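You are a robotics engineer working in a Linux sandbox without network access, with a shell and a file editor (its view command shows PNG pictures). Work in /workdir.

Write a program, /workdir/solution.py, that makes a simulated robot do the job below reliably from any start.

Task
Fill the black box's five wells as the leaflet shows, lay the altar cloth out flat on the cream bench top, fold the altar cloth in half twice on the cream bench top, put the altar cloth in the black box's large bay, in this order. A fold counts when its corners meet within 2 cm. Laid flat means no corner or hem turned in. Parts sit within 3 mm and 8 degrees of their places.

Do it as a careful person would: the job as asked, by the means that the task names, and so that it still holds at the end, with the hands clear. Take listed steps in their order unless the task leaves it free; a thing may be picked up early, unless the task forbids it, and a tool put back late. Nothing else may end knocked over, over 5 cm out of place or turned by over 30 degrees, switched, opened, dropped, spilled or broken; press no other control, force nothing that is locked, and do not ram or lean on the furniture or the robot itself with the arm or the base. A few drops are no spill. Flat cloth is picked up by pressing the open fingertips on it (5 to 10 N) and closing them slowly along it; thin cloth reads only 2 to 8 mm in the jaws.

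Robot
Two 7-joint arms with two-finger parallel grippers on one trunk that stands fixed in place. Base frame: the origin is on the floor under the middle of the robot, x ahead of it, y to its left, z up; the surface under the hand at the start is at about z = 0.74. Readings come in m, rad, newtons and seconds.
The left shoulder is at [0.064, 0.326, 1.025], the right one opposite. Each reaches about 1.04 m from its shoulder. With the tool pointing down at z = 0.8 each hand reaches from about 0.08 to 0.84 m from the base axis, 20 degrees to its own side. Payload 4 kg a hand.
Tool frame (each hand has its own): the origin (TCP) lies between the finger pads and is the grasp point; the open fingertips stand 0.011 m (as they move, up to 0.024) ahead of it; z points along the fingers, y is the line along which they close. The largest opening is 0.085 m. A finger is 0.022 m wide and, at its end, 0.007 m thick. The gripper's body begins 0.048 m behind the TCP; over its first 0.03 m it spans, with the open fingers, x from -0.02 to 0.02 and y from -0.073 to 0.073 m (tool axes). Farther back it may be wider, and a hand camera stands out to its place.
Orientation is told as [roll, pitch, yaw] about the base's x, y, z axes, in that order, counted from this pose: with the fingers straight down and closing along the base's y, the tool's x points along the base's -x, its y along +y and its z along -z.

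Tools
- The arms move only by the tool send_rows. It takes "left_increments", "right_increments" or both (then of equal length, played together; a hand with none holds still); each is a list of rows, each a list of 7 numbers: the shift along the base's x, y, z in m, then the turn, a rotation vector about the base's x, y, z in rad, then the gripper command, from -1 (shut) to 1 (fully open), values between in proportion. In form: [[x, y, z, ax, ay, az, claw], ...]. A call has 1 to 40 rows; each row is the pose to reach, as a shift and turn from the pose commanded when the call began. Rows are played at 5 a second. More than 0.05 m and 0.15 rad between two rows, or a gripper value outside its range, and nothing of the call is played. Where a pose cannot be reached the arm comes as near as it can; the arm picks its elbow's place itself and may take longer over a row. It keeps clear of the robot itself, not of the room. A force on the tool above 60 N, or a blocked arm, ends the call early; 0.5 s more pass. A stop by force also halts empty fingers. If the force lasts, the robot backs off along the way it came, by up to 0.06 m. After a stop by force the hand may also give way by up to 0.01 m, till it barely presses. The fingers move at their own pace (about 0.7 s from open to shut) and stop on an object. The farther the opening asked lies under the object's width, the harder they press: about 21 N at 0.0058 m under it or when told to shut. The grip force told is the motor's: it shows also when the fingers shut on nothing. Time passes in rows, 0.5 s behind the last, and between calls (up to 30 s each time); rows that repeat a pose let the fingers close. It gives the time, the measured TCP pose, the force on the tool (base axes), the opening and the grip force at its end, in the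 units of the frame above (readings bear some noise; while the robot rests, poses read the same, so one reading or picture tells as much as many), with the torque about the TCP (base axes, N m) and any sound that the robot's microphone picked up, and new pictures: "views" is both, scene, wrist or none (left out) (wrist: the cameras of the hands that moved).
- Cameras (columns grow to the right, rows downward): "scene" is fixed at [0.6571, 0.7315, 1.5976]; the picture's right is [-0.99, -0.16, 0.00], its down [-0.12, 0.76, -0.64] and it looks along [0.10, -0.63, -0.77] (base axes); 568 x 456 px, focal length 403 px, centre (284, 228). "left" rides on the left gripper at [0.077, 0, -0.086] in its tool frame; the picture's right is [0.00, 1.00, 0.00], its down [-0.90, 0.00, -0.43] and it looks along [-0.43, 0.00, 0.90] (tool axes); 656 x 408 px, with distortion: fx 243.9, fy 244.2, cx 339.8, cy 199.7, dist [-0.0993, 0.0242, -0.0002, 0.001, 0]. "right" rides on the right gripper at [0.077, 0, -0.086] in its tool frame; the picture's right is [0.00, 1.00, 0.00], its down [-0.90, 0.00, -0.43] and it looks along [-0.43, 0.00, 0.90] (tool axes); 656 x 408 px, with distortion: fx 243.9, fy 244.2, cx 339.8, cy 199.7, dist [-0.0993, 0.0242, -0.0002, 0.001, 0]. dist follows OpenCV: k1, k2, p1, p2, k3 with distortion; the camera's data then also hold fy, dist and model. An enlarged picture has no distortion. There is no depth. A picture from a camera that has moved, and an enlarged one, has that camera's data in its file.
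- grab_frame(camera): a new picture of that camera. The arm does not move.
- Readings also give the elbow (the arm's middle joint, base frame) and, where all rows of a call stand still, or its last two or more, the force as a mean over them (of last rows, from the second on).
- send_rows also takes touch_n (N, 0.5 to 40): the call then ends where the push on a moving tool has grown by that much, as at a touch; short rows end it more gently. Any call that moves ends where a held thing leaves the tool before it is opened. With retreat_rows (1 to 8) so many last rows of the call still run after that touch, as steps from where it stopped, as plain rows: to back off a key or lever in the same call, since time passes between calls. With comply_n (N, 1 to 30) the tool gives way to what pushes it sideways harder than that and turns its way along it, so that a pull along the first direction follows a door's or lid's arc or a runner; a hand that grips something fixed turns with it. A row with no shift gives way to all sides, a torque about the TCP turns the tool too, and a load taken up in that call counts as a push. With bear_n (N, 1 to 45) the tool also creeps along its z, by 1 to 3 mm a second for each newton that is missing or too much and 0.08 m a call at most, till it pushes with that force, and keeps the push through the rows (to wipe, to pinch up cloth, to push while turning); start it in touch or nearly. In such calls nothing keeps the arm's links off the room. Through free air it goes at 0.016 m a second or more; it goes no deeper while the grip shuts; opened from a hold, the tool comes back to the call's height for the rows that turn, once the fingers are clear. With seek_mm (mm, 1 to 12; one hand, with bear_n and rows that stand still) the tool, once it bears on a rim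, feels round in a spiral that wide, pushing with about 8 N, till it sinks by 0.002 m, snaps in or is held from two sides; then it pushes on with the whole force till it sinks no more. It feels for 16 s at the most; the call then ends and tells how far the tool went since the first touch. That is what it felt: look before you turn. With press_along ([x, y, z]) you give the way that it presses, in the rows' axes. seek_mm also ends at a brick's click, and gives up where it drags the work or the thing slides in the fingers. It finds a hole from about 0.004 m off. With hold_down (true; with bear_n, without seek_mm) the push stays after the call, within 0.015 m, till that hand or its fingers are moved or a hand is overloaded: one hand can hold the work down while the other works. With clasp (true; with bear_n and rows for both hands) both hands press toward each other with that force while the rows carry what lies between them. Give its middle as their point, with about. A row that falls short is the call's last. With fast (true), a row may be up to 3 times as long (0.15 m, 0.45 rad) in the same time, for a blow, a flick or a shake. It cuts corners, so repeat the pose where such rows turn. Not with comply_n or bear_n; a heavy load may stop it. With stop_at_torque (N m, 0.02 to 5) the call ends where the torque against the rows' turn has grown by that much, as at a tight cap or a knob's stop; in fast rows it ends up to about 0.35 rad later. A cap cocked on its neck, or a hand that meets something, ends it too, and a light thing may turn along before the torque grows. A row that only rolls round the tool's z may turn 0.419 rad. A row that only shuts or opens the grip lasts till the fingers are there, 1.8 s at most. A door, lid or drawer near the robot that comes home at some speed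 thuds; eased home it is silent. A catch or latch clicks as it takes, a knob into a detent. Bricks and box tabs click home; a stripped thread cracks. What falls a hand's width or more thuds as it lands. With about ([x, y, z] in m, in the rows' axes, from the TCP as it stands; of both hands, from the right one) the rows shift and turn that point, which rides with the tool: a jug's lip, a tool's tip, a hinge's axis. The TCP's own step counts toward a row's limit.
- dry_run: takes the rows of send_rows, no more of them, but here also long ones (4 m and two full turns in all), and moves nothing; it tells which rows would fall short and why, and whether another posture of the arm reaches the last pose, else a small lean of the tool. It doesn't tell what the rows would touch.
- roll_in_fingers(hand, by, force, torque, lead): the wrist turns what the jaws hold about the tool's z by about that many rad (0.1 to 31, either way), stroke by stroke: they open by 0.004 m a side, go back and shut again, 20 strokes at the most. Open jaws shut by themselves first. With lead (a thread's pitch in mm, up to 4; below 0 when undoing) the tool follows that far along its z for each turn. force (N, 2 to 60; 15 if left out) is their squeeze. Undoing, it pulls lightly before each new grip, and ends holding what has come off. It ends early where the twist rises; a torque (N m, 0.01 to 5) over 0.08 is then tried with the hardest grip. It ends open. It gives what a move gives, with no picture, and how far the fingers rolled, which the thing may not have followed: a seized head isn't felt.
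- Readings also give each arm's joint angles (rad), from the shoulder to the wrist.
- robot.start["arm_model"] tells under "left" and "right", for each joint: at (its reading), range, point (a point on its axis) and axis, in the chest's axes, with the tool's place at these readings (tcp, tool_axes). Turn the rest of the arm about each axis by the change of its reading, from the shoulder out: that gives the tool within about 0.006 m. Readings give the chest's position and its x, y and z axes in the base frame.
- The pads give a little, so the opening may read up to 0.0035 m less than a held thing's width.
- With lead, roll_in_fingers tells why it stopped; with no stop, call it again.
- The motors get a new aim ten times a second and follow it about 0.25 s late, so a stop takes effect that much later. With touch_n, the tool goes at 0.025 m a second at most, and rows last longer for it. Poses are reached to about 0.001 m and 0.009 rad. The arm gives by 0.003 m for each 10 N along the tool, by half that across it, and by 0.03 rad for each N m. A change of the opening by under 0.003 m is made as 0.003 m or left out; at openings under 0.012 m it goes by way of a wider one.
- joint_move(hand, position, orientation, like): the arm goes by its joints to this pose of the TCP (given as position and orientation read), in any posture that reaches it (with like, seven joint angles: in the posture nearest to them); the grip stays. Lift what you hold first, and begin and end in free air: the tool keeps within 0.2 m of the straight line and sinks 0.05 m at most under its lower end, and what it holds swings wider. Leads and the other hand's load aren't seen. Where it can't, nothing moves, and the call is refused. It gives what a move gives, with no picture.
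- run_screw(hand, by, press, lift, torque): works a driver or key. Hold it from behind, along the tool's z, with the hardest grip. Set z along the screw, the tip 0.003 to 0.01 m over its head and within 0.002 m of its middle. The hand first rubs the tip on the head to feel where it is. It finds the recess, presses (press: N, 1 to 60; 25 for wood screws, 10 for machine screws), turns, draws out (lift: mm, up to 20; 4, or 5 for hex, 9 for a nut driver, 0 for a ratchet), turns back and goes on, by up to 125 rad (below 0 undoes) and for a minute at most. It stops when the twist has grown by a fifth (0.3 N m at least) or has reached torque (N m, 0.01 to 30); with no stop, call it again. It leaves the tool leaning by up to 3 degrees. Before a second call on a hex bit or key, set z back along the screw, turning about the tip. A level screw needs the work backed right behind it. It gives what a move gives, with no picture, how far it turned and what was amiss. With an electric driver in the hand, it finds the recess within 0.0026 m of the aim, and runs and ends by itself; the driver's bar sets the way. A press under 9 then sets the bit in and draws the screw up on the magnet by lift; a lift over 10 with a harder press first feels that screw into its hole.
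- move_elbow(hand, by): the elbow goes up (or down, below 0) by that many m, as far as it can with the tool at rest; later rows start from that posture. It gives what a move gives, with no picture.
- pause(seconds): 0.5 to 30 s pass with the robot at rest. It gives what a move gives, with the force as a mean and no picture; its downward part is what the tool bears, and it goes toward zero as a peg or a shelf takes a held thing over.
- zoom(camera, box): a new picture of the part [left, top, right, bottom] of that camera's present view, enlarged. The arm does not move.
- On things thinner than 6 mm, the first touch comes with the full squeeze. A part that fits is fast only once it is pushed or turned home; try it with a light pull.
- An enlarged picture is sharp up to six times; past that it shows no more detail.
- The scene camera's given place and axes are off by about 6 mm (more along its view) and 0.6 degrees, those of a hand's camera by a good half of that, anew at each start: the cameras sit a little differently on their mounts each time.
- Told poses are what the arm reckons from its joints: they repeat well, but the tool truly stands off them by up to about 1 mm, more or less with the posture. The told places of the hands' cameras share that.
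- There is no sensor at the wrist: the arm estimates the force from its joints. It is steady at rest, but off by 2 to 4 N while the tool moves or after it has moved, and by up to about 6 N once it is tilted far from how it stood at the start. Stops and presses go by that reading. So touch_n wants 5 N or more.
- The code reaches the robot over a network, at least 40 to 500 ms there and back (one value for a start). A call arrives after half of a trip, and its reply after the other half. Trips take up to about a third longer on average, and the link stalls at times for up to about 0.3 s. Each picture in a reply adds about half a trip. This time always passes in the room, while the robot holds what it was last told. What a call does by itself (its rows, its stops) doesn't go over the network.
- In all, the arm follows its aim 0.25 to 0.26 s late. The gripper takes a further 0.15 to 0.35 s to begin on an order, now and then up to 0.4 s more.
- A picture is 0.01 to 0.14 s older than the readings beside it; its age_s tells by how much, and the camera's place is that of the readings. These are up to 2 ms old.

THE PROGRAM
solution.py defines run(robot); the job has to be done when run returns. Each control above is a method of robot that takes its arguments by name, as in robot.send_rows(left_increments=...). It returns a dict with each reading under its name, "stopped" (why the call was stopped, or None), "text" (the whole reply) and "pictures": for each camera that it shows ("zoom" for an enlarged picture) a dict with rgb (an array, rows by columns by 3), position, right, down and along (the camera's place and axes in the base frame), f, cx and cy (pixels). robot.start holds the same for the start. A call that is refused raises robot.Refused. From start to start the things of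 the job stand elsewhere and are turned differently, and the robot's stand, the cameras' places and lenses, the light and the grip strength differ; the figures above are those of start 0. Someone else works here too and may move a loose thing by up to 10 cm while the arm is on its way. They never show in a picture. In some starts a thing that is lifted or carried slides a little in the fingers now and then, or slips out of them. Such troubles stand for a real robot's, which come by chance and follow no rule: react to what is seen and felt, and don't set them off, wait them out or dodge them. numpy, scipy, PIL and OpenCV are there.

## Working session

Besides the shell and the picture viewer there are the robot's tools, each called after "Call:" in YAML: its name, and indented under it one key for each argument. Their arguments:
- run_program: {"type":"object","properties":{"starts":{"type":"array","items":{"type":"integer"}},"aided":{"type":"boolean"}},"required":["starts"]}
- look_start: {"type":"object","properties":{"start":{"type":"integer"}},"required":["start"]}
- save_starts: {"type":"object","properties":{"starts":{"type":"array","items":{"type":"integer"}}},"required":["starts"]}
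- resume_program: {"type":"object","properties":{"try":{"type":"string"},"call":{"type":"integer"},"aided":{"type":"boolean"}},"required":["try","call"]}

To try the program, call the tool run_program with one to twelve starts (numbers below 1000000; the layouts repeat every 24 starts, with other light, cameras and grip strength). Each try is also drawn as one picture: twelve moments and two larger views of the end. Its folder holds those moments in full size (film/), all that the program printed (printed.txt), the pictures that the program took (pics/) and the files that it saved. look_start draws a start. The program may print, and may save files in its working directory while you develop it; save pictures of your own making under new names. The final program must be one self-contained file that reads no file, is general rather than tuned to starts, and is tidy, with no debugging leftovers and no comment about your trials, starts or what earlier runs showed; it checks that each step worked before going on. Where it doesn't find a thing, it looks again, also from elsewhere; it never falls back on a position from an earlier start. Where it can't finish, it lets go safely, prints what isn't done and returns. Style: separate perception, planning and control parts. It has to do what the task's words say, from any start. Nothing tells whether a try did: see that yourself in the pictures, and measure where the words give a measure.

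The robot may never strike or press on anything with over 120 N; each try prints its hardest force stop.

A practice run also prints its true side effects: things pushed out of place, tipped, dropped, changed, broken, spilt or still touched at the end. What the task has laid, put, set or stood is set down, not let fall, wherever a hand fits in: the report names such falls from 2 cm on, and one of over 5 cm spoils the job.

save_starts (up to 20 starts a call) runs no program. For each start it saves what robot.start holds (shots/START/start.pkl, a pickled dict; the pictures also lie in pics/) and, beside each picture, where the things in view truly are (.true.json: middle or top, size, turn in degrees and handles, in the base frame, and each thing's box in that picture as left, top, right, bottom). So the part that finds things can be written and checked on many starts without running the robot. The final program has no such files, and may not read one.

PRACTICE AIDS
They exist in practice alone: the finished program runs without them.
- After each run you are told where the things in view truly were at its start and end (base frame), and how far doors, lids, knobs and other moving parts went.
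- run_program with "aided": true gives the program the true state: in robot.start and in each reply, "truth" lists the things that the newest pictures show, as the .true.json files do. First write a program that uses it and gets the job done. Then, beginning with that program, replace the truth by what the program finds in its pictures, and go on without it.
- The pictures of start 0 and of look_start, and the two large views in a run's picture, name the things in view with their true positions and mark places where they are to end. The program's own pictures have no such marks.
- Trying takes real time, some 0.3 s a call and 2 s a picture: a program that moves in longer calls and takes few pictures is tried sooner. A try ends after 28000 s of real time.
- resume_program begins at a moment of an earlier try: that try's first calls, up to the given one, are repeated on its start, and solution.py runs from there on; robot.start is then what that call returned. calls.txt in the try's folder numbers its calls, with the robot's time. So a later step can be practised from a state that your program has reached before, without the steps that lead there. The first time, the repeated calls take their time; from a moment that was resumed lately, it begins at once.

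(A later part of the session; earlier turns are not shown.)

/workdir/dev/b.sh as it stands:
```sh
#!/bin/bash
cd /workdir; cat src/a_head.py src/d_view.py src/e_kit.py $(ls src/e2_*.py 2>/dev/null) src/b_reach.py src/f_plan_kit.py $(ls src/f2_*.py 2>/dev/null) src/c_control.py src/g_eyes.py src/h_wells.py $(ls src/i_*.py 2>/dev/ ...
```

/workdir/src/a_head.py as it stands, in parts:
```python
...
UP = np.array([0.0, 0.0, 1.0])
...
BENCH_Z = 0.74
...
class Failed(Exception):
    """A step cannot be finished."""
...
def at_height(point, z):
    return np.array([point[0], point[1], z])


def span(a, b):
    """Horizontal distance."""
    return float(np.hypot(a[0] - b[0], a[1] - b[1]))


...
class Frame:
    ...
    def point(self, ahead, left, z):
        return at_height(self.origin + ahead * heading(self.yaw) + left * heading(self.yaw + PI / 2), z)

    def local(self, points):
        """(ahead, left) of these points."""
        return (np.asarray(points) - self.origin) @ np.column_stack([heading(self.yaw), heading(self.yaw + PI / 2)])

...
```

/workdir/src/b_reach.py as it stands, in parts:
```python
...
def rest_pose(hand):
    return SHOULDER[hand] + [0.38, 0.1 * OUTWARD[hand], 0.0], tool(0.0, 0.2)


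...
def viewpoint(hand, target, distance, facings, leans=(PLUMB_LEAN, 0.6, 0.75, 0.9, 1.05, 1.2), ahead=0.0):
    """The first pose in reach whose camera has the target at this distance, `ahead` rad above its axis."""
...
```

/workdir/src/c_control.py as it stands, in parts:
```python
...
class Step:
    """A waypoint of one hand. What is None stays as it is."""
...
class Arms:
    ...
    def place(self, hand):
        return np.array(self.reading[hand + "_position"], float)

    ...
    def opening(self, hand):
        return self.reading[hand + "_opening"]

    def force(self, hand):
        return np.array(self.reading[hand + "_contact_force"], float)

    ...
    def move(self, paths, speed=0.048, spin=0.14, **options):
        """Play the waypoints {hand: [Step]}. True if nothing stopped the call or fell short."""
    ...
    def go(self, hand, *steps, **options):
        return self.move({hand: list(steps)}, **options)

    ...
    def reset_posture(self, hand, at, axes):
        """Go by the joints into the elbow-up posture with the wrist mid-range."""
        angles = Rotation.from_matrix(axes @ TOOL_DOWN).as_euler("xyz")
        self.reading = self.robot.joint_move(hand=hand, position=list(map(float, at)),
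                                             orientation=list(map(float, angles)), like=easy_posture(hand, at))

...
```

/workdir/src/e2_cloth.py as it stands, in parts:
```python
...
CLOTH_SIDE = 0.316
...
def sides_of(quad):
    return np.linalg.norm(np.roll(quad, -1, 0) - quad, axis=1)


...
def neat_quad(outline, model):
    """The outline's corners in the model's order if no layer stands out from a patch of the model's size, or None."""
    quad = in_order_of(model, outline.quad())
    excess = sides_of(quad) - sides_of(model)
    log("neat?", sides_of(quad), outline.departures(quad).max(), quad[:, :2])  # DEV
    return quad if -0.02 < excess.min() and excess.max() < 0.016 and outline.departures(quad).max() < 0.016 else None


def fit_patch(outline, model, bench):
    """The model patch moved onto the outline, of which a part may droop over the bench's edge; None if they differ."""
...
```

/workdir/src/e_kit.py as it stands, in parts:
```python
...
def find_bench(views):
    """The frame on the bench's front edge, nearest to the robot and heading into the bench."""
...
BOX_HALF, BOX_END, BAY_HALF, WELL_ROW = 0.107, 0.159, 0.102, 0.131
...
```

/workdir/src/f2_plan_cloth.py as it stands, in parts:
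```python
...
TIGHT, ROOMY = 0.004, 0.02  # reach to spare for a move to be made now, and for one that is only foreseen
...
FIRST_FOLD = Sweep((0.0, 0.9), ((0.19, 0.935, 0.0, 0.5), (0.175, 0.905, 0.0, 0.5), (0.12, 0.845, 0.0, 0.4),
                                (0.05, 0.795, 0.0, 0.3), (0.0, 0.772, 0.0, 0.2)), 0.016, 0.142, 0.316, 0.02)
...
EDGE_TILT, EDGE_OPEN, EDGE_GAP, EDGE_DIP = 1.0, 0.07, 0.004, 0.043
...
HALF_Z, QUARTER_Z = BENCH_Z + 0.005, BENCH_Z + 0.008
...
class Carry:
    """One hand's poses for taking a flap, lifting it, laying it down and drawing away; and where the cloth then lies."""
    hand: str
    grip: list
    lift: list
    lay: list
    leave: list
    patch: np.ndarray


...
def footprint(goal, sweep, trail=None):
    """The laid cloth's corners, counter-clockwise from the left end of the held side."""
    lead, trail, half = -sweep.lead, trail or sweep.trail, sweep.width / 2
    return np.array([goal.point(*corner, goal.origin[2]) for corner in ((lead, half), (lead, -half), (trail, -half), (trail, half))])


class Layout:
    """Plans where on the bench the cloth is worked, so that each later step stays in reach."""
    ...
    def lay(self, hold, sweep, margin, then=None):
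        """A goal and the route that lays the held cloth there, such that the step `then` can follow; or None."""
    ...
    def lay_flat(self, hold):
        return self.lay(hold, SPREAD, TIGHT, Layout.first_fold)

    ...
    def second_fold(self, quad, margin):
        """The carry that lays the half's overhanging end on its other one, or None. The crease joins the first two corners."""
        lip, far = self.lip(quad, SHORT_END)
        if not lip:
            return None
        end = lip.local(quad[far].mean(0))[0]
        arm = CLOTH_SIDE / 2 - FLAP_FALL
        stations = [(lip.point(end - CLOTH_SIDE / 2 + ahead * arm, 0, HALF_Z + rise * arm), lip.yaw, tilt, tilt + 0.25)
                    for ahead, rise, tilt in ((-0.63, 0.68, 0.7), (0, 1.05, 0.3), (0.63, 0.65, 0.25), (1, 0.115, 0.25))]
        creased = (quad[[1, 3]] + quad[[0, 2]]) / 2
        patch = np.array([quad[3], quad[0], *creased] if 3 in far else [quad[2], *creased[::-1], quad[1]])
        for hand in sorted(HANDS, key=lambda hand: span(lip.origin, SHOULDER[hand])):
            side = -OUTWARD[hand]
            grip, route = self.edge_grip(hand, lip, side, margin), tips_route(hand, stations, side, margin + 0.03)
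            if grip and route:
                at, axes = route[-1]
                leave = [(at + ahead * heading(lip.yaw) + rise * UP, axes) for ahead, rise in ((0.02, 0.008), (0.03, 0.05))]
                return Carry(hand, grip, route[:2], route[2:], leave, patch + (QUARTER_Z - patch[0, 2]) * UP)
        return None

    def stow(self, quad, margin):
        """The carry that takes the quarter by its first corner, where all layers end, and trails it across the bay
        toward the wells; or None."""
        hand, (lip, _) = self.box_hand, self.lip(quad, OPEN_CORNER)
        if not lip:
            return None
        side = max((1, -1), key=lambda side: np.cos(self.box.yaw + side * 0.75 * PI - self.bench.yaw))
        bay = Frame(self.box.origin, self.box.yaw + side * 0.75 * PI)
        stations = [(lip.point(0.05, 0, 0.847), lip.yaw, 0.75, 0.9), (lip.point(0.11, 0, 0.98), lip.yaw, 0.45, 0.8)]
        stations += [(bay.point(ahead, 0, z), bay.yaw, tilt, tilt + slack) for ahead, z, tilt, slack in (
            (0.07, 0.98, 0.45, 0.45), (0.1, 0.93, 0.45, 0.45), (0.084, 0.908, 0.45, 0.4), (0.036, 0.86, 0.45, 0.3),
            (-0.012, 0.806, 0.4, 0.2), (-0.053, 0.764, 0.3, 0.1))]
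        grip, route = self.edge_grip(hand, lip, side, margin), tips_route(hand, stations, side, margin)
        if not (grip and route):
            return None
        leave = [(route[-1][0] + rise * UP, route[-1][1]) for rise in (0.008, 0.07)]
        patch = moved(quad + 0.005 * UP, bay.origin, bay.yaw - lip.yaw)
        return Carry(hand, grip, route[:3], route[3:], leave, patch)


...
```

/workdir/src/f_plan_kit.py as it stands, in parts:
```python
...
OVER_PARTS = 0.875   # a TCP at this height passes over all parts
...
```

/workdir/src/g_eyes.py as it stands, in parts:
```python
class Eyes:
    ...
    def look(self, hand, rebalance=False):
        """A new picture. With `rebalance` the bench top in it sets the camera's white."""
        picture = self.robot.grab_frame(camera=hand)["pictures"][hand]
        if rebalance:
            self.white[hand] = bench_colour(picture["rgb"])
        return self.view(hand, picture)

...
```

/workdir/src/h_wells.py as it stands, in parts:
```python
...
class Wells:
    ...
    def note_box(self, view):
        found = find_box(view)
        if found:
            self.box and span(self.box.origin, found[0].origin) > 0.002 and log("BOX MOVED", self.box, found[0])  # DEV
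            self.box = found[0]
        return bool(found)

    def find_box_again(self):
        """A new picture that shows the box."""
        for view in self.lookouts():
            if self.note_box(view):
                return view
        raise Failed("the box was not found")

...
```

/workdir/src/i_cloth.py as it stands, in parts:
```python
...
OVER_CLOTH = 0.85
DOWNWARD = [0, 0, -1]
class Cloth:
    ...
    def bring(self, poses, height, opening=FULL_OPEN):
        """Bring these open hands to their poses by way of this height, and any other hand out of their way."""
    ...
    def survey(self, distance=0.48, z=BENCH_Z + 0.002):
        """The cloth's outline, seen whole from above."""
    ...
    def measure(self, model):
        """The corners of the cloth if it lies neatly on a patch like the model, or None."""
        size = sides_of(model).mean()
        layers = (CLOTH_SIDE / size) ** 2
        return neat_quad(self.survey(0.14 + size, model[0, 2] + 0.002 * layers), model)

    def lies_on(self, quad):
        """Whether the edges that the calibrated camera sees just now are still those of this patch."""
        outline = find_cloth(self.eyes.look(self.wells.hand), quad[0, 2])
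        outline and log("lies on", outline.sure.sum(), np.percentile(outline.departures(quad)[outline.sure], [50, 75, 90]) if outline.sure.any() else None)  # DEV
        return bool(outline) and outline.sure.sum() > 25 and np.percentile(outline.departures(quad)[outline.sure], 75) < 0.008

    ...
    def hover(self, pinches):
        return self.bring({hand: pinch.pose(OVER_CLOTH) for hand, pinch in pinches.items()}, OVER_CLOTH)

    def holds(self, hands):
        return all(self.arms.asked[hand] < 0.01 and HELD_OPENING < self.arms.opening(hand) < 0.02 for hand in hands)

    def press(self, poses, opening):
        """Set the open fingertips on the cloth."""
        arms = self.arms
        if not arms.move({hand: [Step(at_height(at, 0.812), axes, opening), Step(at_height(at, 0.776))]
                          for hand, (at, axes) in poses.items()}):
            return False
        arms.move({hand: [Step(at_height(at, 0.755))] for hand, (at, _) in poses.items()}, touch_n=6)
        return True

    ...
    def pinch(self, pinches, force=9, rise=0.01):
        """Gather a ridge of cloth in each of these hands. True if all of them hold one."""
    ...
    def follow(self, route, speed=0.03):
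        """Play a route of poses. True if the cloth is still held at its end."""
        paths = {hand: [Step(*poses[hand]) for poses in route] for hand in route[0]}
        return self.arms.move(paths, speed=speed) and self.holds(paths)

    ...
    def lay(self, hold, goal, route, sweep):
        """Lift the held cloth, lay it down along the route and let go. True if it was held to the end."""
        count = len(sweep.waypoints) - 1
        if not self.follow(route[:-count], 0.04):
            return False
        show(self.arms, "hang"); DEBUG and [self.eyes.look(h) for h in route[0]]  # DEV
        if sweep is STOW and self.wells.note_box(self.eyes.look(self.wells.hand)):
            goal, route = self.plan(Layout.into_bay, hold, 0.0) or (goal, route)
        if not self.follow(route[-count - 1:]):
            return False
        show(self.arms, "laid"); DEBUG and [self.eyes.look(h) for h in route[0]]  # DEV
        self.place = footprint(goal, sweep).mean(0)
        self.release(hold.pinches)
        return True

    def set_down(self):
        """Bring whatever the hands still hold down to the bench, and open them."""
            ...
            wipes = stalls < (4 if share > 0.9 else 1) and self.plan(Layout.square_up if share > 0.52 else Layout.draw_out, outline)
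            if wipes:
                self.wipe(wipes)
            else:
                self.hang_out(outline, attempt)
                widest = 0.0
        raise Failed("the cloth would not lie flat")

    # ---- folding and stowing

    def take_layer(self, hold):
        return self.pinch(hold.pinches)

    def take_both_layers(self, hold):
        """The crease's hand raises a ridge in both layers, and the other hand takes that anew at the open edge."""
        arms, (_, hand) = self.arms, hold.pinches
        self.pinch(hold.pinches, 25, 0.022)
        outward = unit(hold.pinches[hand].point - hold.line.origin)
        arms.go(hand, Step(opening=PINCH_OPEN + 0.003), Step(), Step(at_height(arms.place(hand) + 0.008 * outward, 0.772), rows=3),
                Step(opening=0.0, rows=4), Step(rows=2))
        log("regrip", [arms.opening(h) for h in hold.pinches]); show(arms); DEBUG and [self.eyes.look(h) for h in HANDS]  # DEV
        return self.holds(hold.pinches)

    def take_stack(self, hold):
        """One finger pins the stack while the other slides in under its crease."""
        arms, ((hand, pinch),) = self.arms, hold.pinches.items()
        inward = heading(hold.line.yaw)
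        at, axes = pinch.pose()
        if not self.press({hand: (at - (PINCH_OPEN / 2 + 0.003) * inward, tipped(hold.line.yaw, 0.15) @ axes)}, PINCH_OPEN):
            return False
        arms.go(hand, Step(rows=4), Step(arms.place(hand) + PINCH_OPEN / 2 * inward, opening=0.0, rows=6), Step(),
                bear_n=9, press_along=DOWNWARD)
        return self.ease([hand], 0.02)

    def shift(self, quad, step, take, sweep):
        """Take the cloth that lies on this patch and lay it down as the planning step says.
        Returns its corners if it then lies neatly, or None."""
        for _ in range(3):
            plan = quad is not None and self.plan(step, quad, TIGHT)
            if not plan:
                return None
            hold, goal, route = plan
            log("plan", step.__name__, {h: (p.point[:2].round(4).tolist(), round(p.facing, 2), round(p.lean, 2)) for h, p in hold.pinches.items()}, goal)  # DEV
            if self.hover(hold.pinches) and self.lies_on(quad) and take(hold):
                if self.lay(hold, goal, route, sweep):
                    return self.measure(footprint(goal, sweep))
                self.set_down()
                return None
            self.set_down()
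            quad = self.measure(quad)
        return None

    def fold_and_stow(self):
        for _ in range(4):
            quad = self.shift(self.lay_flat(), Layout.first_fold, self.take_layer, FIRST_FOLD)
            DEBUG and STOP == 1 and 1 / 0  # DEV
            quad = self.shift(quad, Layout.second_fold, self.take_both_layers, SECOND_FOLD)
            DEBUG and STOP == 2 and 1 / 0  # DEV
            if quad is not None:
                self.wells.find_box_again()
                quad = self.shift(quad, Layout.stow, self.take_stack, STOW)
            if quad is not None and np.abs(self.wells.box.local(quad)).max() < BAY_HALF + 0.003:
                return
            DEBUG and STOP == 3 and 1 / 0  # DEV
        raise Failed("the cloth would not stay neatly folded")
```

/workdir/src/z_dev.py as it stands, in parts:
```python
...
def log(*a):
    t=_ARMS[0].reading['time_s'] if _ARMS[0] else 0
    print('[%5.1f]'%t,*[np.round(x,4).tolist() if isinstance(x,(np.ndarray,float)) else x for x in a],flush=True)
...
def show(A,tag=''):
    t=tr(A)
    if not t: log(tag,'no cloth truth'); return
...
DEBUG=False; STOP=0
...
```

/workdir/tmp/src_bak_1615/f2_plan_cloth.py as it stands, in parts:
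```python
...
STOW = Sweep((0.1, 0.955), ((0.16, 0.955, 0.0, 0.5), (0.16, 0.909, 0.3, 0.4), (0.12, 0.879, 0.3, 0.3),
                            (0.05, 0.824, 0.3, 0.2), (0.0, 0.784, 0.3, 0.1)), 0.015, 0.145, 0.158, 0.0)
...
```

```bash
cd /workdir; cat src/f_plan_kit.py; cat dev/m13.py dev/m15.py dev/o.sh dev/last.sh
```

```text
# ======================================================================================
# Planning: the parts
# ======================================================================================

GRIP_HEIGHT = 0.051  # of the TCP above a standing part's foot
JAW_PLAY = 0.012
OVER_PARTS = 0.875   # a TCP at this height passes over all parts
SLIDE_ROOM = 0.025   # kept under a carried part, which may slide down in the fingers
TIP_AHEAD = 0.022    # of the fingertips before the TCP when nearly shut


@dataclass
class Grasp:
    at: np.ndarray
    axes: np.ndarray
    opening: float
    room: float = 0.0
    raises: bool = False  # whether more lean stands the part up


def obstacle_points(box, poses):
    """Points on the box's rim and on the parts {part: pose}."""
    top = box.grid(np.linspace(-BOX_HALF, BOX_END, 54), np.linspace(-BOX_HALF, BOX_HALF, 44), BOX_TOP).reshape(-1, 3)
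    rim = top[np.abs(box.local(top)).max(1) > BAY_HALF - 0.001]
    points = [rim, rim - 0.012 * UP]
    for part, pose in poses.items():
        hull = Look((), tuple((part.width / 2, z) for z in np.linspace(0, part.height, 8)), sides=12)
        points.append(pose.foot + hull.outline @ pose.axes.T)
    return np.vstack(points)


def hand_room(at, axes, opening, points):
    """The least gap between the points and the fingers, their links, the gripper's body and its camera."""
    local = (points - at) @ axes
    local[:, 1] = np.abs(local[:, 1])
    half = opening / 2
    blocks = np.array([[(-0.011, half, -0.005), (0.011, half + 0.009, TIP_AHEAD)],
                       [(-0.014, half, -0.025), (0.014, half + 0.017, -0.005)],
                       [(-0.02, half, -0.048), (0.02, half + 0.032, -0.025)],
                       [(-0.038, 0, -0.3), (0.038, 0.07, -0.06)],
                       [(0.04, 0, -0.12), (0.1, 0.025, -0.07)]])
    beyond = np.maximum(blocks[:, :1] - local, local - blocks[:, 1:])
    return float((np.linalg.norm(np.maximum(beyond, 0), axis=-1) + np.minimum(beyond.max(-1), 0)).min())


def reaches(hand, at, axes, margin=0.005):
    """Whether the hand gets to the pose from above."""
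    return min(spare_reach(hand, at, axes), spare_reach(hand, at_height(at, OVER_PARTS), axes)) > margin


def grip_point(foot, facing, lean):
    """Where the TCP is when the pads' ends hold a part that stands on `foot`."""
    return foot + GRIP_HEIGHT * UP - 0.016 * np.sin(lean) * heading(facing)


def seating_facing(hand, box, part, lean):
    """The facing at the well that keeps the fingers out of the row and a prism's faces in line; or None."""
    row = box.yaw + PI / 2
    facings = [row + side * PI / 6 for side in (-1, 1, -5, 5)] if part.prism else [row, row + PI]
    spares = {facing: min(spare_reach(hand, grip_point(well_of(box, part, z), facing, lean), tool(facing, lean))
                          for z in (WELL_FLOOR, OVER_PARTS - GRIP_HEIGHT + 0.015)) for facing in facings}
    facing = max(spares, key=lambda f: min(spares[f], 0.05) - 0.01 * abs(wrap(f)))
    return facing if spares[facing] > 0.008 else None


def plan_standing_grasp(hand, box, part, pose, points):
    """A grasp of a standing part that is clear of the points and leans as little as the way to its well allows."""
    for lean in np.arange(PLUMB_LEAN, 1.1, 0.05):
        seat = seating_facing(hand, box, part, lean)
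        if seat is None:
            continue
        first, step = (bearing(pose.axes[:, 0]), PI / 3) if part.prism else (seat, PI / 18)
        options = []
        for facing in first + np.arange(round(2 * PI / step)) * step:
            grasp = Grasp(grip_point(pose.foot, facing, lean), tool(facing, lean), part.width + JAW_PLAY)
            if reaches(hand, grasp.at, grasp.axes):
                grasp.room = hand_room(grasp.at, grasp.axes, grasp.opening, points)
                options.append((min(grasp.room, 0.012) - 0.003 * abs(wrap(facing - seat)), grasp))
        if options:
            return max(options, key=lambda option: option[0])[1]
    return None


def plan_lying_grasp(hand, part, pose, points, margin=0.005):
    """A grasp of a fallen part. The best kind faces its top, so that raising the hand's lean stands it up."""
    way, options = bearing(pose.axes[:, 2]), []
    kinds = [(0.0, lean, height, 0.02 - 0.004 * lean) for lean in (-0.45, -0.3, -0.15) for height in (0.044, 0.038)]
    kinds += [(swing, lean, part.height / 2, 0.002 * np.cos(swing) ** 2 - 0.002 * abs(lean))
              for swing in (0.0, PI, PI / 2, -PI / 2) for lean in (0.0, 0.3, 0.6, -0.3)]
    for swing, lean, height, merit in kinds:
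        axes, middle = tool(way + swing, lean), pose.along(height)
        tips = middle - UP * (part.width / 2 - 0.003 - 0.011 * abs(np.sin(lean)))
        at = tips - TIP_AHEAD * axes[:, 2] + 0.008 * np.sin(lean) * heading(way + swing)
        opening = min(FULL_OPEN, (part.width if np.cos(swing) ** 2 > 0.5 else part.height) + JAW_PLAY)
        if reaches(hand, at, axes, margin):
            room = hand_room(at, axes, opening, points)
            options.append((min(room, 0.002) * 10 + merit, Grasp(at, axes, opening, room, merit > 0.01)))
    return max(options, key=lambda option: option[0])[1] if options else None


def plan_set_down(hand, box, part, held, now, upright, spots, points):
    """The TCP pose that stands or lays the held part on the nearest of the spots where it can be taken again.
    `held` is the part's pose in the tool's frame and `now` in the base frame."""
    closing = now.axes @ held.axes[1]
    raised = Rotation.align_vectors([UP, closing], [now.axes[:, 2], closing], weights=[100, 1])[0].as_matrix()
    for spot in sorted(spots, key=lambda spot: span(spot, now.foot)):
        if np.linalg.norm((points - spot)[:, :2], axis=1).min() < 0.075:
            continue
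        for yaw in bearing(spot - SHOULDER[hand]) + np.array([-0.35, 0.35, -0.7, 0.7, -1.1, 1.1, -1.5, 1.5]):
            if upright:
                pose = Pose(spot, turn(UP * (yaw - bearing(closing) - PI / 2)) @ raised @ now.axes)
            else:
                axes = turn(UP * (yaw - bearing(now.axes[:, 2]))) @ now.axes
                pose = Pose(spot + UP * part.width / 2 - 0.03 * axes[:, 2], axes)
            axes = pose.axes @ held.axes.T
            at = pose.foot - axes @ held.foot
            if (reaches(hand, at, axes, 0.015) and np.linalg.norm(wrist_offset(hand, at, axes)) > 0.36
                    and min(hand_room(at - back * axes[:, 2], axes, 0.05, points) for back in (0, 0.06)) > 0.012):
                again = (plan_standing_grasp(hand, box, part, pose, points) if upright
                         else plan_lying_grasp(hand, part, pose, points, margin=0.025))
                if again and (upright or again.raises):
                    return at, axes
    return None


def carry_lift(route, points):
    """The height at which a held part's foot passes the points along this route."""
    way = np.vstack([np.linspace(a, b, 20) for a, b in zip(route, route[1:])])
    near = np.linalg.norm(points[:, None, :2] - way[:, :2], axis=-1).min(1) < 0.06
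    return max([BOX_TOP, *points[near, 2]]) + SLIDE_ROOM
import sys,time; sys.path.insert(0,'dev'); from L import *
g=src('a_head','d_view','e_kit','e2_cloth','b_reach','f_plan_kit','f2_plan_cloth'); globals().update(g)
def world(s):
    T={}
    for f in glob.glob(f'shots/{s}/pics/*.true.json'):
        j=json.load(open(f))
        for t in (j if isinstance(j,list) else j['things']): T[t['name']]=t
    b=T['cream bench top']; yaw=wrap(np.radians(b['yaw']),PI); top=np.array(b.get('top',b.get('centre')))
    bench=Frame(heading(yaw)*(top@heading(yaw)-0.36),yaw)
    bx=T['altar kit box']; by=np.radians(bx['yaw']); box=Frame(at_height(np.array(bx['centre'])-0.026*heading(by),0.745),by)
    return bench,box,np.array(T['altar cloth']['own_corners'])
def fmt(bench,plan):
    hold,goal,route=plan
    return '%s turn %.0f goal %s way %.0f'%({h[0]:(bench.local(p.point).round(2).tolist(),round(np.degrees(wrap(p.facing-bench.yaw))),round(p.lean,2)) for h,p in hold.pinches.items()},np.degrees(wrap(goal.yaw-hold.line.yaw)),bench.local(goal.origin).round(2).tolist(),np.degrees(wrap(goal.yaw-bench.yaw)))
if __name__=='__main__':
  for s in map(int,sys.argv[1:]):
    bench,box,c=world(s); L=Layout(bench,box,'right'); print('== start',s)
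    C=[Corner(c[0],bench.yaw-1.0,1),Corner(c[1],bench.yaw+0.6,1),Corner(c[2]+0.15*heading(bench.yaw-1.9),bench.yaw+1.1,1)]
    for i in (0,1):
        t=time.process_time(); r=L.spread(C[i],C[i+1]); print('pair',i,bool(r),'%.1f s'%(time.process_time()-t))
        if not r: continue
        hold=L.squared(r[1],r[0],TAUT_SPAN); goal,route=L.lay_flat(hold); print('  spread',fmt(bench,(hold,goal,route)))
        p=L.first_fold(footprint(goal,SPREAD),TIGHT); print('  fold1',fmt(bench,p))
        p=L.second_fold(footprint(p[1],FIRST_FOLD),TIGHT); print('  fold2',fmt(bench,p))
        p=L.stow(footprint(p[1],SECOND_FOLD),TIGHT); print('  stow',fmt(bench,p))
import sys; sys.path.insert(0,'dev'); from m13 import *
for s in range(24):
    try: bench,box,c=world(s)
    except Exception as e: print(s,e); continue
    print(s,'yaw %.0f front %.2f'%(np.degrees(bench.yaw),np.linalg.norm(bench.origin)),'box',bench.local(box.origin).round(2),'%.0f'%np.degrees(wrap(box.yaw-bench.yaw)),'cloth',bench.local(c).round(2).tolist())
#!/bin/bash
# o.sh RUN [from-line]: print the log
cd /workdir; f=$(ls -d runs/$1* | tail -1); sed 's/np.float64//g; s/array//g' $f/printed.txt | tail -n +${2:-1} | cut -c1-${3:-260}
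#!/bin/bash
# last.sh N cols width : the last N wrist pictures of the newest run
cd /workdir; r=$(ls runs | tail -1); python3 dev/grid.py ${2:-3} ${3:-600} $(ls runs/$r/pics/*.png | grep -v scene | tail -$1 | sed 's#runs/##; s#.png##')
```

```bash
cd /workdir; python3 dev/m16.py 1 0 3 8; python3 dev/m15.py
```

```text
== start 0 front 0.49 box [ 0.27 -0.3 ]
  ok [np.float64(0.03)] [np.float64(0.285)] 0.6 s
     fold1 {'r': ([0.18, 0.15], 90, np.float64(0.5)), 'l': ([0.18, 0.42], -90, np.float64(0.35))} turn 0 goal [0.2, 0.0] way -180
     slide ('left', [0.135, 0.0], [([0.13, 0.0], 0.0), ([0.18, 0.0], 0.0), ([0.13, 0.0], 0.0)])
     fold2 ('left', [0.7, 0.3, 0.25, 0.25], 'spare 0.091')
     slide ('left', [0.072, 0.0], [([0.21, -0.0], 0.15), ([0.11, 0.0], 0.0), ([0.07, 0.0], 0.0)])
     stow ('right', [0.75, 0.45, 0.45, 0.45, 0.45, 0.45, 0.4, 0.3], 'spare 0.091') 0.1 s
== start 3 front 0.54 box [ 0.23 -0.35]
  ok [np.float64(-0.03)] [np.float64(0.18)] 0.8 s
     fold1 {'r': ([0.18, 0.05], 90, np.float64(0.5)), 'l': ([0.18, 0.31], -90, np.float64(0.35))} turn 0 goal [0.2, 0.0] way -180
     slide ('left', [0.135, 0.0], [([0.13, 0.0], 0.0), ([0.18, 0.08], 0.0), ([0.13, -0.0], 0.0)])
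     fold2 ('left', [0.7, 0.3, 0.3, 0.4], 'spare 0.113')
     slide ('left', [0.072, 0.0], [([0.21, -0.0], 0.3), ([0.11, 0.0], 0.0), ([0.07, 0.0], 0.0)])
     stow ('right', [0.75, 0.45, 0.45, 0.45, 0.45, 0.45, 0.4, 0.3], 'spare 0.113') 0.1 s
== start 8 front 0.49 box [ 0.25 -0.3 ]
  ok [np.float64(0.03)] [np.float64(0.285)] 0.5 s
     fold1 {'r': ([0.18, 0.15], 90, np.float64(0.5)), 'l': ([0.18, 0.42], -90, np.float64(0.35))} turn 0 goal [0.2, 0.06] way -180
     slide ('left', [0.135, 0.06], [([0.13, 0.06], 0.0), ([0.18, 0.06], 0.0), ([0.13, 0.06], 0.0)])
     fold2 ('left', [0.7, 0.3, 0.25, 0.25], 'spare 0.038')
     slide ('left', [0.072, 0.06], [([0.21, 0.06], 0.0), ([0.11, 0.06], 0.0), ([0.07, 0.06], 0.0)])
     stow ('right', [0.75, 0.45, 0.45, 0.45, 0.45, 0.45, 0.4, 0.3], 'spare 0.147') 0.0 s
0 yaw 0 front 0.49 box [ 0.27 -0.3 ] -80 cloth [[0.09, 0.47], [0.11, 0.32], [0.16, 0.28], [0.31, 0.43]]
1 yaw 0 front 0.54 box [ 0.24 -0.26] -93 cloth [[0.09, 0.42], [0.11, 0.28], [0.16, 0.23], [0.31, 0.38]]
2 yaw 0 front 0.54 box [ 0.22 -0.37] -94 cloth [[0.09, 0.32], [0.11, 0.18], [0.16, 0.13], [0.31, 0.28]]
3 yaw 0 front 0.54 box [ 0.23 -0.35] -93 cloth [[0.09, 0.42], [0.11, 0.28], [0.16, 0.23], [0.31, 0.38]]
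4 yaw 0 front 0.54 box [ 0.22 -0.3 ] -93 cloth [[0.09, 0.42], [0.11, 0.28], [0.16, 0.23], [0.31, 0.38]]
5 yaw 0 front 0.54 box [ 0.23 -0.35] -102 cloth [[0.09, 0.42], [0.11, 0.28], [0.16, 0.23], [0.31, 0.38]]
6 yaw 0 front 0.49 box [ 0.22 -0.26] -88 cloth [[0.09, 0.37], [0.11, 0.23], [0.16, 0.18], [0.31, 0.33]]
7 yaw 0 front 0.54 box [ 0.22 -0.34] -92 cloth [[0.09, 0.42], [0.11, 0.28], [0.16, 0.23], [0.31, 0.38]]
8 yaw 0 front 0.49 box [ 0.25 -0.3 ] -110 cloth [[0.09, 0.47], [0.11, 0.32], [0.16, 0.28], [0.31, 0.43]]
9 yaw 0 front 0.49 box [ 0.21 -0.34] -89 cloth [[0.09, 0.37], [0.11, 0.22], [0.16, 0.18], [0.31, 0.33]]
10 yaw 0 front 0.54 box [ 0.21 -0.31] -88 cloth [[0.09, 0.42], [0.11, 0.28], [0.16, 0.23], [0.31, 0.38]]
11 yaw 0 front 0.49 box [ 0.27 -0.29] -83 cloth [[0.09, 0.37], [0.11, 0.22], [0.16, 0.18], [0.31, 0.33]]
12 yaw 0 front 0.49 box [ 0.22 -0.28] -96 cloth [[0.09, 0.37], [0.11, 0.22], [0.16, 0.18], [0.31, 0.33]]
13 yaw 0 front 0.49 box [ 0.26 -0.36] -93 cloth [[0.09, 0.37], [0.11, 0.22], [0.16, 0.18], [0.31, 0.33]]
14 yaw 0 front 0.54 box [ 0.23 -0.2 ] -98 cloth [[0.09, 0.42], [0.11, 0.28], [0.16, 0.23], [0.31, 0.38]]
15 yaw 0 front 0.49 box [ 0.24 -0.35] -105 cloth [[0.09, 0.37], [0.11, 0.22], [0.16, 0.18], [0.31, 0.33]]
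16 yaw -45 front 0.54 box [ 0.23 -0.2 ] -71 cloth [[0.09, 0.42], [0.11, 0.28], [0.16, 0.23], [0.31, 0.38]]
17 yaw 0 front 0.54 box [ 0.21 -0.3 ] -90 cloth [[0.09, 0.42], [0.11, 0.28], [0.16, 0.23], [0.31, 0.38]]
18 yaw 0 front 0.49 box [ 0.21 -0.33] -89 cloth [[0.09, 0.37], [0.11, 0.22], [0.16, 0.18], [0.31, 0.33]]
19 yaw 0 front 0.49 box [ 0.21 -0.36] -84 cloth [[0.09, 0.37], [0.11, 0.23], [0.16, 0.18], [0.31, 0.33]]
20 yaw 0 front 0.54 box [ 0.23 -0.27] -91 cloth [[0.09, 0.42], [0.11, 0.28], [0.16, 0.23], [0.31, 0.38]]
21 yaw 0 front 0.54 box [ 0.23 -0.26] -92 cloth [[0.09, 0.42], [0.11, 0.28], [0.16, 0.23], [0.31, 0.38]]
22 yaw 0 front 0.54 box [ 0.21 -0.22] -92 cloth [[0.09, 0.52], [0.11, 0.38], [0.16, 0.33], [0.31, 0.48]]
23 yaw 0 front 0.54 box [ 0.21 -0.27] -95 cloth [[0.09, 0.42], [0.11, 0.28], [0.16, 0.23], [0.31, 0.38]]
```

```bash
cd /workdir; python3 - <<'E'
s=open('src/i_cloth.py').read()
i=s.index("    # ---- folding and stowing")
s=s[:i]+'''    # ---- folding and stowing

    def first_fold(self, quad):
        """Lift the flat cloth by its middle line and lay it down doubled. Returns its corners if it lies neatly, or None."""
        for _ in range(3):
            plan = quad is not None and self.plan(Layout.first_fold, quad, TIGHT)
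            if not plan:
                return None
            hold, goal, route = plan
            log("fold 1", {h: (p.point[:2].round(4).tolist(), round(p.facing, 2), round(p.lean, 2)) for h, p in hold.pinches.items()}, goal)  # DEV
            if self.hover(hold.pinches) and self.lies_on(quad) and self.pinch(hold.pinches):
                laid = self.lay(hold, goal, route, FIRST_FOLD)
                self.set_down()
                return self.measure(footprint(goal, FIRST_FOLD) + (HALF_Z - BENCH_Z) * UP) if laid else None
            self.set_down()
            quad = self.measure(quad)
        return None

    def slide(self, hand, poses):
        """Slide the stack over the bench under the open fingertips."""
        arms, (at, axes) = self.arms, poses[0]
        if self.bring({hand: (at_height(at, OVER_CLOTH), axes)}, OVER_CLOTH, EDGE_OPEN) and self.press({hand: poses[0]}, EDGE_OPEN):
            steps = [Step(at_height(at, arms.place(hand)[2]), axes) for at, axes in poses[1:]]
            arms.go(hand, Step(rows=2), *steps, Step(), speed=0.02, spin=0.12, bear_n=6, press_along=DOWNWARD)
            log("slid", hand, arms.place(hand) - poses[-1][0], arms.force(hand))  # DEV
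            arms.go(hand, Step(arms.place(hand) + 0.05 * UP, rows=2))
            show(arms, "slid")  # DEV

    def take_flap(self, carry):
        """Shut the jaws on the faces of the overhanging flap. True if they hold it."""
        arms, hand = self.arms, carry.hand
        before, low, under, raised, shut = carry.grip
        if (self.bring({hand: (at_height(before[0], OVER_CLOTH), before[1])}, OVER_CLOTH, EDGE_OPEN)
                and arms.go(hand, Step(*before), Step(*low), Step(*under, rows=2), Step(*raised, rows=3), Step())):
            DEBUG and self.eyes.look(hand)  # DEV
            arms.go(hand, Step(*shut, 0.0, rows=6), Step(rows=2))
        log("flap", hand, arms.opening(hand), arms.force(hand), arms.reading[hand + "_joint angles"]); show(arms)  # DEV
        if self.holds([hand]):
            return True
        arms.go(hand, Step(opening=EDGE_OPEN, rows=3), Step(*before), Step(at_height(before[0], OVER_CLOTH)))
        return False

    def carry_flap(self, quad, slide_step, carry_step):
        """Slide the stack until a flap overhangs, and carry it by that as the planning step says.
        Returns the patch where it should then lie, or None."""
        for _ in range(6):
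            carry = self.plan(carry_step, quad, TIGHT)
            log("carry", carry_step.__name__, carry and carry.hand, self.bench.local(quad))  # DEV
            if carry and self.take_flap(carry):
                return self.finish(carry, quad, carry_step)
            if not carry:
                slide = self.plan(slide_step, quad, TIGHT)
                if not slide:
                    return None
                hand, poses, quad = slide
                self.slide(hand, poses)
            self.place = quad.mean(0)
            quad = fit_patch(self.survey(0.3, quad[0, 2]), quad, self.bench)
            if quad is None:
                return None
        return None

    def finish(self, carry, quad, carry_step):
        """Lift the held flap, lay it down and let go. Returns the patch where the cloth should then lie, or None."""
        arms, hand = self.arms, carry.hand
        held = self.follow([{hand: pose} for pose in carry.lift], 0.028)
        log("lifted", held, arms.opening(hand), arms.reading[hand + "_joint angles"]); show(arms); DEBUG and self.eyes.look(hand)  # DEV
        if held and carry_step is Layout.stow and self.wells.note_box(self.eyes.look(hand)):
            log("box seen", self.wells.box)  # DEV
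            carry = self.plan(carry_step, quad, 0.0) or carry
            carry.lay.insert(0, carry.lift[-1])
        held = held and self.follow([{hand: pose} for pose in carry.lay], 0.02)
        log("laid", held, arms.opening(hand), arms.force(hand), arms.reading[hand + "_joint angles"]); show(arms); DEBUG and self.eyes.look(hand)  # DEV
        if held:
            self.place = carry.patch.mean(0)
            arms.go(hand, Step(*carry.leave[0], carry.opening, rows=4), Step(), Step(*carry.leave[1], rows=3),
                    Step(at_height(carry.leave[1][0], OVER_PARTS)))
        self.set_down()
        arms.reset_posture(hand, *rest_pose(hand))
        show(arms, "left")  # DEV
        return carry.patch if held else None

    def find_edge_again(self):
        """Measure the bench's edge with the calibrated camera."""
        hand = self.wells.hand
        for left in (0.0, -0.15, -0.3):
            pose = viewpoint(hand, self.bench.point(0.05, left, BENCH_Z), 0.3, (self.bench.yaw,))
            if pose and self.bring({hand: pose}, OVER_PARTS):
                bench = find_bench([self.eyes.look(hand)])
                log("edge", self.bench, bench)  # DEV
                if bench and span(bench.origin, self.bench.origin) < 0.03:
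                    self.bench = bench
                    return

    def fold_and_stow(self):
        self.find_edge_again()
        for _ in range(4):
            quad = self.first_fold(self.lay_flat())
            DEBUG and STOP == 1 and 1 / 0  # DEV
            if quad is not None:
                quad = self.carry_flap(quad, Layout.slide_half, Layout.second_fold)
            if quad is not None:
                quad = self.measure(quad)
            DEBUG and STOP == 2 and 1 / 0  # DEV
            if quad is not None:
                self.wells.find_box_again()
                quad = self.carry_flap(quad, Layout.slide_quarter, Layout.stow)
            if quad is not None:
                quad = self.measure(quad)
            if quad is not None and np.abs(self.wells.box.local(quad)).max() < BAY_HALF + 0.003:
                return
            DEBUG and STOP == 3 and 1 / 0  # DEV
        raise Failed("the cloth would not stay neatly folded")
'''
s=s.replace('''        if sweep is STOW and self.wells.note_box(self.eyes.look(self.wells.hand)):
            goal, route = self.plan(Layout.into_bay, hold, 0.0) or (goal, route)
        if not self.follow(route[-count - 1:]):''','''        if not self.follow(route[-count:]):''')
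s=s.replace('''        arms.move({hand: [Step(at_height(at, 0.755))] for hand, (at, _) in poses.items()}, touch_n=6)''','''        arms.move({hand: [Step(at_height(at, 0.755 - 1.6 * opening ** 2))] for hand, (at, _) in poses.items()}, touch_n=6)''')
s=s.replace('''        size = sides_of(model).mean()
        layers = (CLOTH_SIDE / size) ** 2
        return neat_quad(self.survey(0.14 + size, model[0, 2] + 0.002 * layers), model)''','''        return neat_quad(self.survey(0.14 + sides_of(model).mean(), model[0, 2]), model)''')
open('src/i_cloth.py','w').write(s)
s=open('src/f2_plan_cloth.py').read()
s=s.replace('''    """One hand's poses for taking a flap, lifting it, laying it down and drawing away; and where the cloth then lies."""
    hand: str
    grip: list
    lift: list
    lay: list
    leave: list
''','''    """One hand's poses for taking a flap, lifting it, laying it down and drawing away with this opening;
    and where the cloth then lies."""
    hand: str
    grip: list
    lift: list
    lay: list
    leave: list
    opening: float
''')
s=s.replace("route[2:], leave, patch + (QUARTER_Z","route[2:], leave, 0.04, patch + (QUARTER_Z").replace("route[3:], leave, patch)","route[3:], leave, 0.025, patch)")
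open('src/f2_plan_cloth.py','w').write(s)
E
grep -n "def lay(self, hold, goal" -A16 src/i_cloth.py; cat runs/046_start3/calls.txt | sed -n 108,120p
```

```text
123:    def lay(self, hold, goal, route, sweep):
124-        """Lift the held cloth, lay it down along the route and let go. True if it was held to the end."""
125-        count = len(sweep.waypoints) - 1
126-        if not self.follow(route[:-count], 0.04):
127-            return False
128-        show(self.arms, "hang"); DEBUG and [self.eyes.look(h) for h in route[0]]  # DEV
129-        if not self.follow(route[-count:]):
130-            return False
131-        show(self.arms, "laid"); DEBUG and [self.eyes.look(h) for h in route[0]]  # DEV
132-        self.place = footprint(goal, sweep).mean(0)
133-        self.release(hold.pinches)
134-        return True
135-
136-    def set_down(self):
137-        """Bring whatever the hands still hold down to the bench, and open them."""
138-        arms = self.arms
139-        holding = [hand for hand in HANDS if self.holds([hand])]
108 187.5 s send_rows
109 188.8 s send_rows
110 190.1 s send_rows
111 192.1 s send_rows
112 195.3 s send_rows
113 195.5 s grab_frame
114 195.8 s zoom
```

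```bash
cd /workdir; dev/b.sh e45
```

```text
(no output)
```

Call:
resume_program:
  try: "046_start3"
  call: 114
  aided: true

```text
start 3: the program ran to its end; ended at 341 s after 69 calls; force stops 0; side effects: none; picture: runs/072_start3/film.png
truly, at the start (base frame, m): altar kit box middle [0.769, -0.378, 0.757], turned -93.0 degrees; votive candle middle [0.592, -0.322, 0.769], turned -90.0 degrees; moon oil bottle middle [0.654, -0.118, 0.779], turned -130.0 degrees; rose salt jar middle [0.582, -0.438, 0.771], turned -107.0 degrees; jade point middle [0.616, -0.261, 0.776], turned -88.0 degrees; incense tube middle [0.617, -0.381, 0.772], turned -115.0 degrees; altar cloth middle [0.727, 0.349, 0.761], its own corners [[0.628, 0.423, 0.742], [0.646, 0.276, 0.741], [0.698, 0.228, 0.741], [0.849, 0.38, 0.741]], 33% lying open; cream bench top top [0.9, 0.05, 0.74], turned -180.0 degrees; black box's large bay top [0.77, -0.352, 0.744], turned 177.0 degrees
truly, at the end (base frame, m): altar kit box middle [0.769, -0.377, 0.757], turned -93.0 degrees; votive candle middle [0.844, -0.486, 0.781], turned -90.0 degrees; moon oil bottle middle [0.802, -0.483, 0.791], turned -128.0 degrees; rose salt jar middle [0.761, -0.481, 0.783], turned -107.0 degrees; jade point middle [0.721, -0.479, 0.788], turned -63.0 degrees; incense tube middle [0.681, -0.477, 0.784], turned -115.0 degrees; altar cloth middle [0.772, -0.355, 0.747], its own corners [[0.697, -0.419, 0.752], [0.69, -0.421, 0.748], [0.69, -0.42, 0.749], [0.695, -0.421, 0.75]], 27% lying open; cream bench top top [0.9, 0.05, 0.74], turned -180.0 degrees; black box's large bay top [0.771, -0.351, 0.744], turned 177.0 degrees
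02:6 03:2 12:4 13:5 23:6
[283.1] neat? [0.1573, 0.1603, 0.1556, 0.1568] 0.0034 [[0.8298, 0.0836], [0.6726, 0.084], [0.6762, -0.0763], [0.8318, -0.0731]]
[286.1] carry stow None [[0.2907, 0.0791], [0.1334, 0.0804], [0.1362, -0.0799], [0.2918, -0.0776]]
[300.4] slid left [0.0005, 0.0002, -0.0053] [0.1, 0.0, 7.1]
[301.4] slid open 0.27 top 0.756 (0.503 0.000 0.735) (0.507 0.006 0.726) (0.504 0.007 0.727) (0.501 0.001 0.733) 01:12 02:11 03:3 12:3 13:10 23:9
[305.0] survey [0.6095, 0.0061, 0.748] area 0.2421 sure 0.8046
[305.0]  open 0.27 top 0.756 (0.503 0.000 0.735) (0.507 0.006 0.726) (0.504 0.007 0.727) (0.501 0.001 0.733) 01:12 02:11 03:3 12:3 13:10 23:9
[305.0] fit [0.609, 0.006, 0.0386] [0.0013, 0.0025, 0.004]
[305.0] carry stow right [[-0.041, -0.0006], [0.0719, -0.11], [0.1805, 0.0079], [0.0663, 0.1136]]
[315.9] flap right 0.0047 [5.4, -0.7, 6.9] [1.157, 1.04, 0.175, 2.066, 2.149, 0.866, -1.628]
[315.9]  open 0.27 top 0.771 (0.505 0.001 0.771) (0.507 0.006 0.765) (0.504 0.008 0.768) (0.503 0.002 0.770) 01:8 02:8 03:2 12:5 13:8 23:6
[323.2] lifted True 0.0043 [-0.269, 1.058, -0.81, 0.527, 0.433, 1.347, 2.215]
[323.2]  open 0.11 top 1.01 (0.811 -0.313 1.010) (0.808 -0.311 1.005) (0.805 -0.308 1.008) (0.810 -0.314 1.010) 01:6 02:8 03:1 12:5 13:6 23:8
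[323.2] BOX MOVED Frame(origin=array([ 0.77116989, -0.34955731,  0.745     ]), yaw=np.float64(-1.6188468179189386)) Frame(origin=array([ 0.77215218, -0.35132392,  0.745     ]), yaw=np.float64(-1.620838337025734))
[323.2] box seen Frame(origin=array([ 0.77215218, -0.35132392,  0.745     ]), yaw=np.float64(-1.620838337025734))
[328.0] laid True 0.0043 [2.2, 0.3, 2.2] [-0.525, 1.11, -0.74, 1.164, 0.543, 0.862, 2.178]
[328.0]  open 0.24 top 0.803 (0.726 -0.394 0.802) (0.722 -0.392 0.798) (0.719 -0.389 0.800) (0.724 -0.395 0.803) 01:6 02:9 03:2 12:5 13:6 23:8
[337.4] left open 0.27 top 0.76 (0.697 -0.419 0.752) (0.690 -0.421 0.748) (0.690 -0.420 0.749) (0.695 -0.421 0.750) 01:8 02:8 03:3 12:1 13:5 23:5
[340.3] survey [0.7743, -0.3502, 0.753] area 0.247 sure 0.0
[340.3]  open 0.27 top 0.76 (0.697 -0.419 0.752) (0.690 -0.421 0.748) (0.690 -0.420 0.749) (0.695 -0.421 0.750) 01:8 02:8 03:3 12:1 13:5 23:5
[340.3] neat? [0.1586, 0.1625, 0.1586, 0.1625] 0.0052 [[0.6878, -0.425], [0.8459, -0.4384], [0.8596, -0.2764], [0.7016, -0.263]]
[340.3] DONE
[340.3] end open 0.27 top 0.76 (0.697 -0.419 0.752) (0.690 -0.421 0.748) (0.690 -0.420 0.749) (0.695 -0.421 0.750) 01:8 02:8 03:3 12:1 13:5 23:5
[340.3] cpu 3.441 real 544.4811
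```

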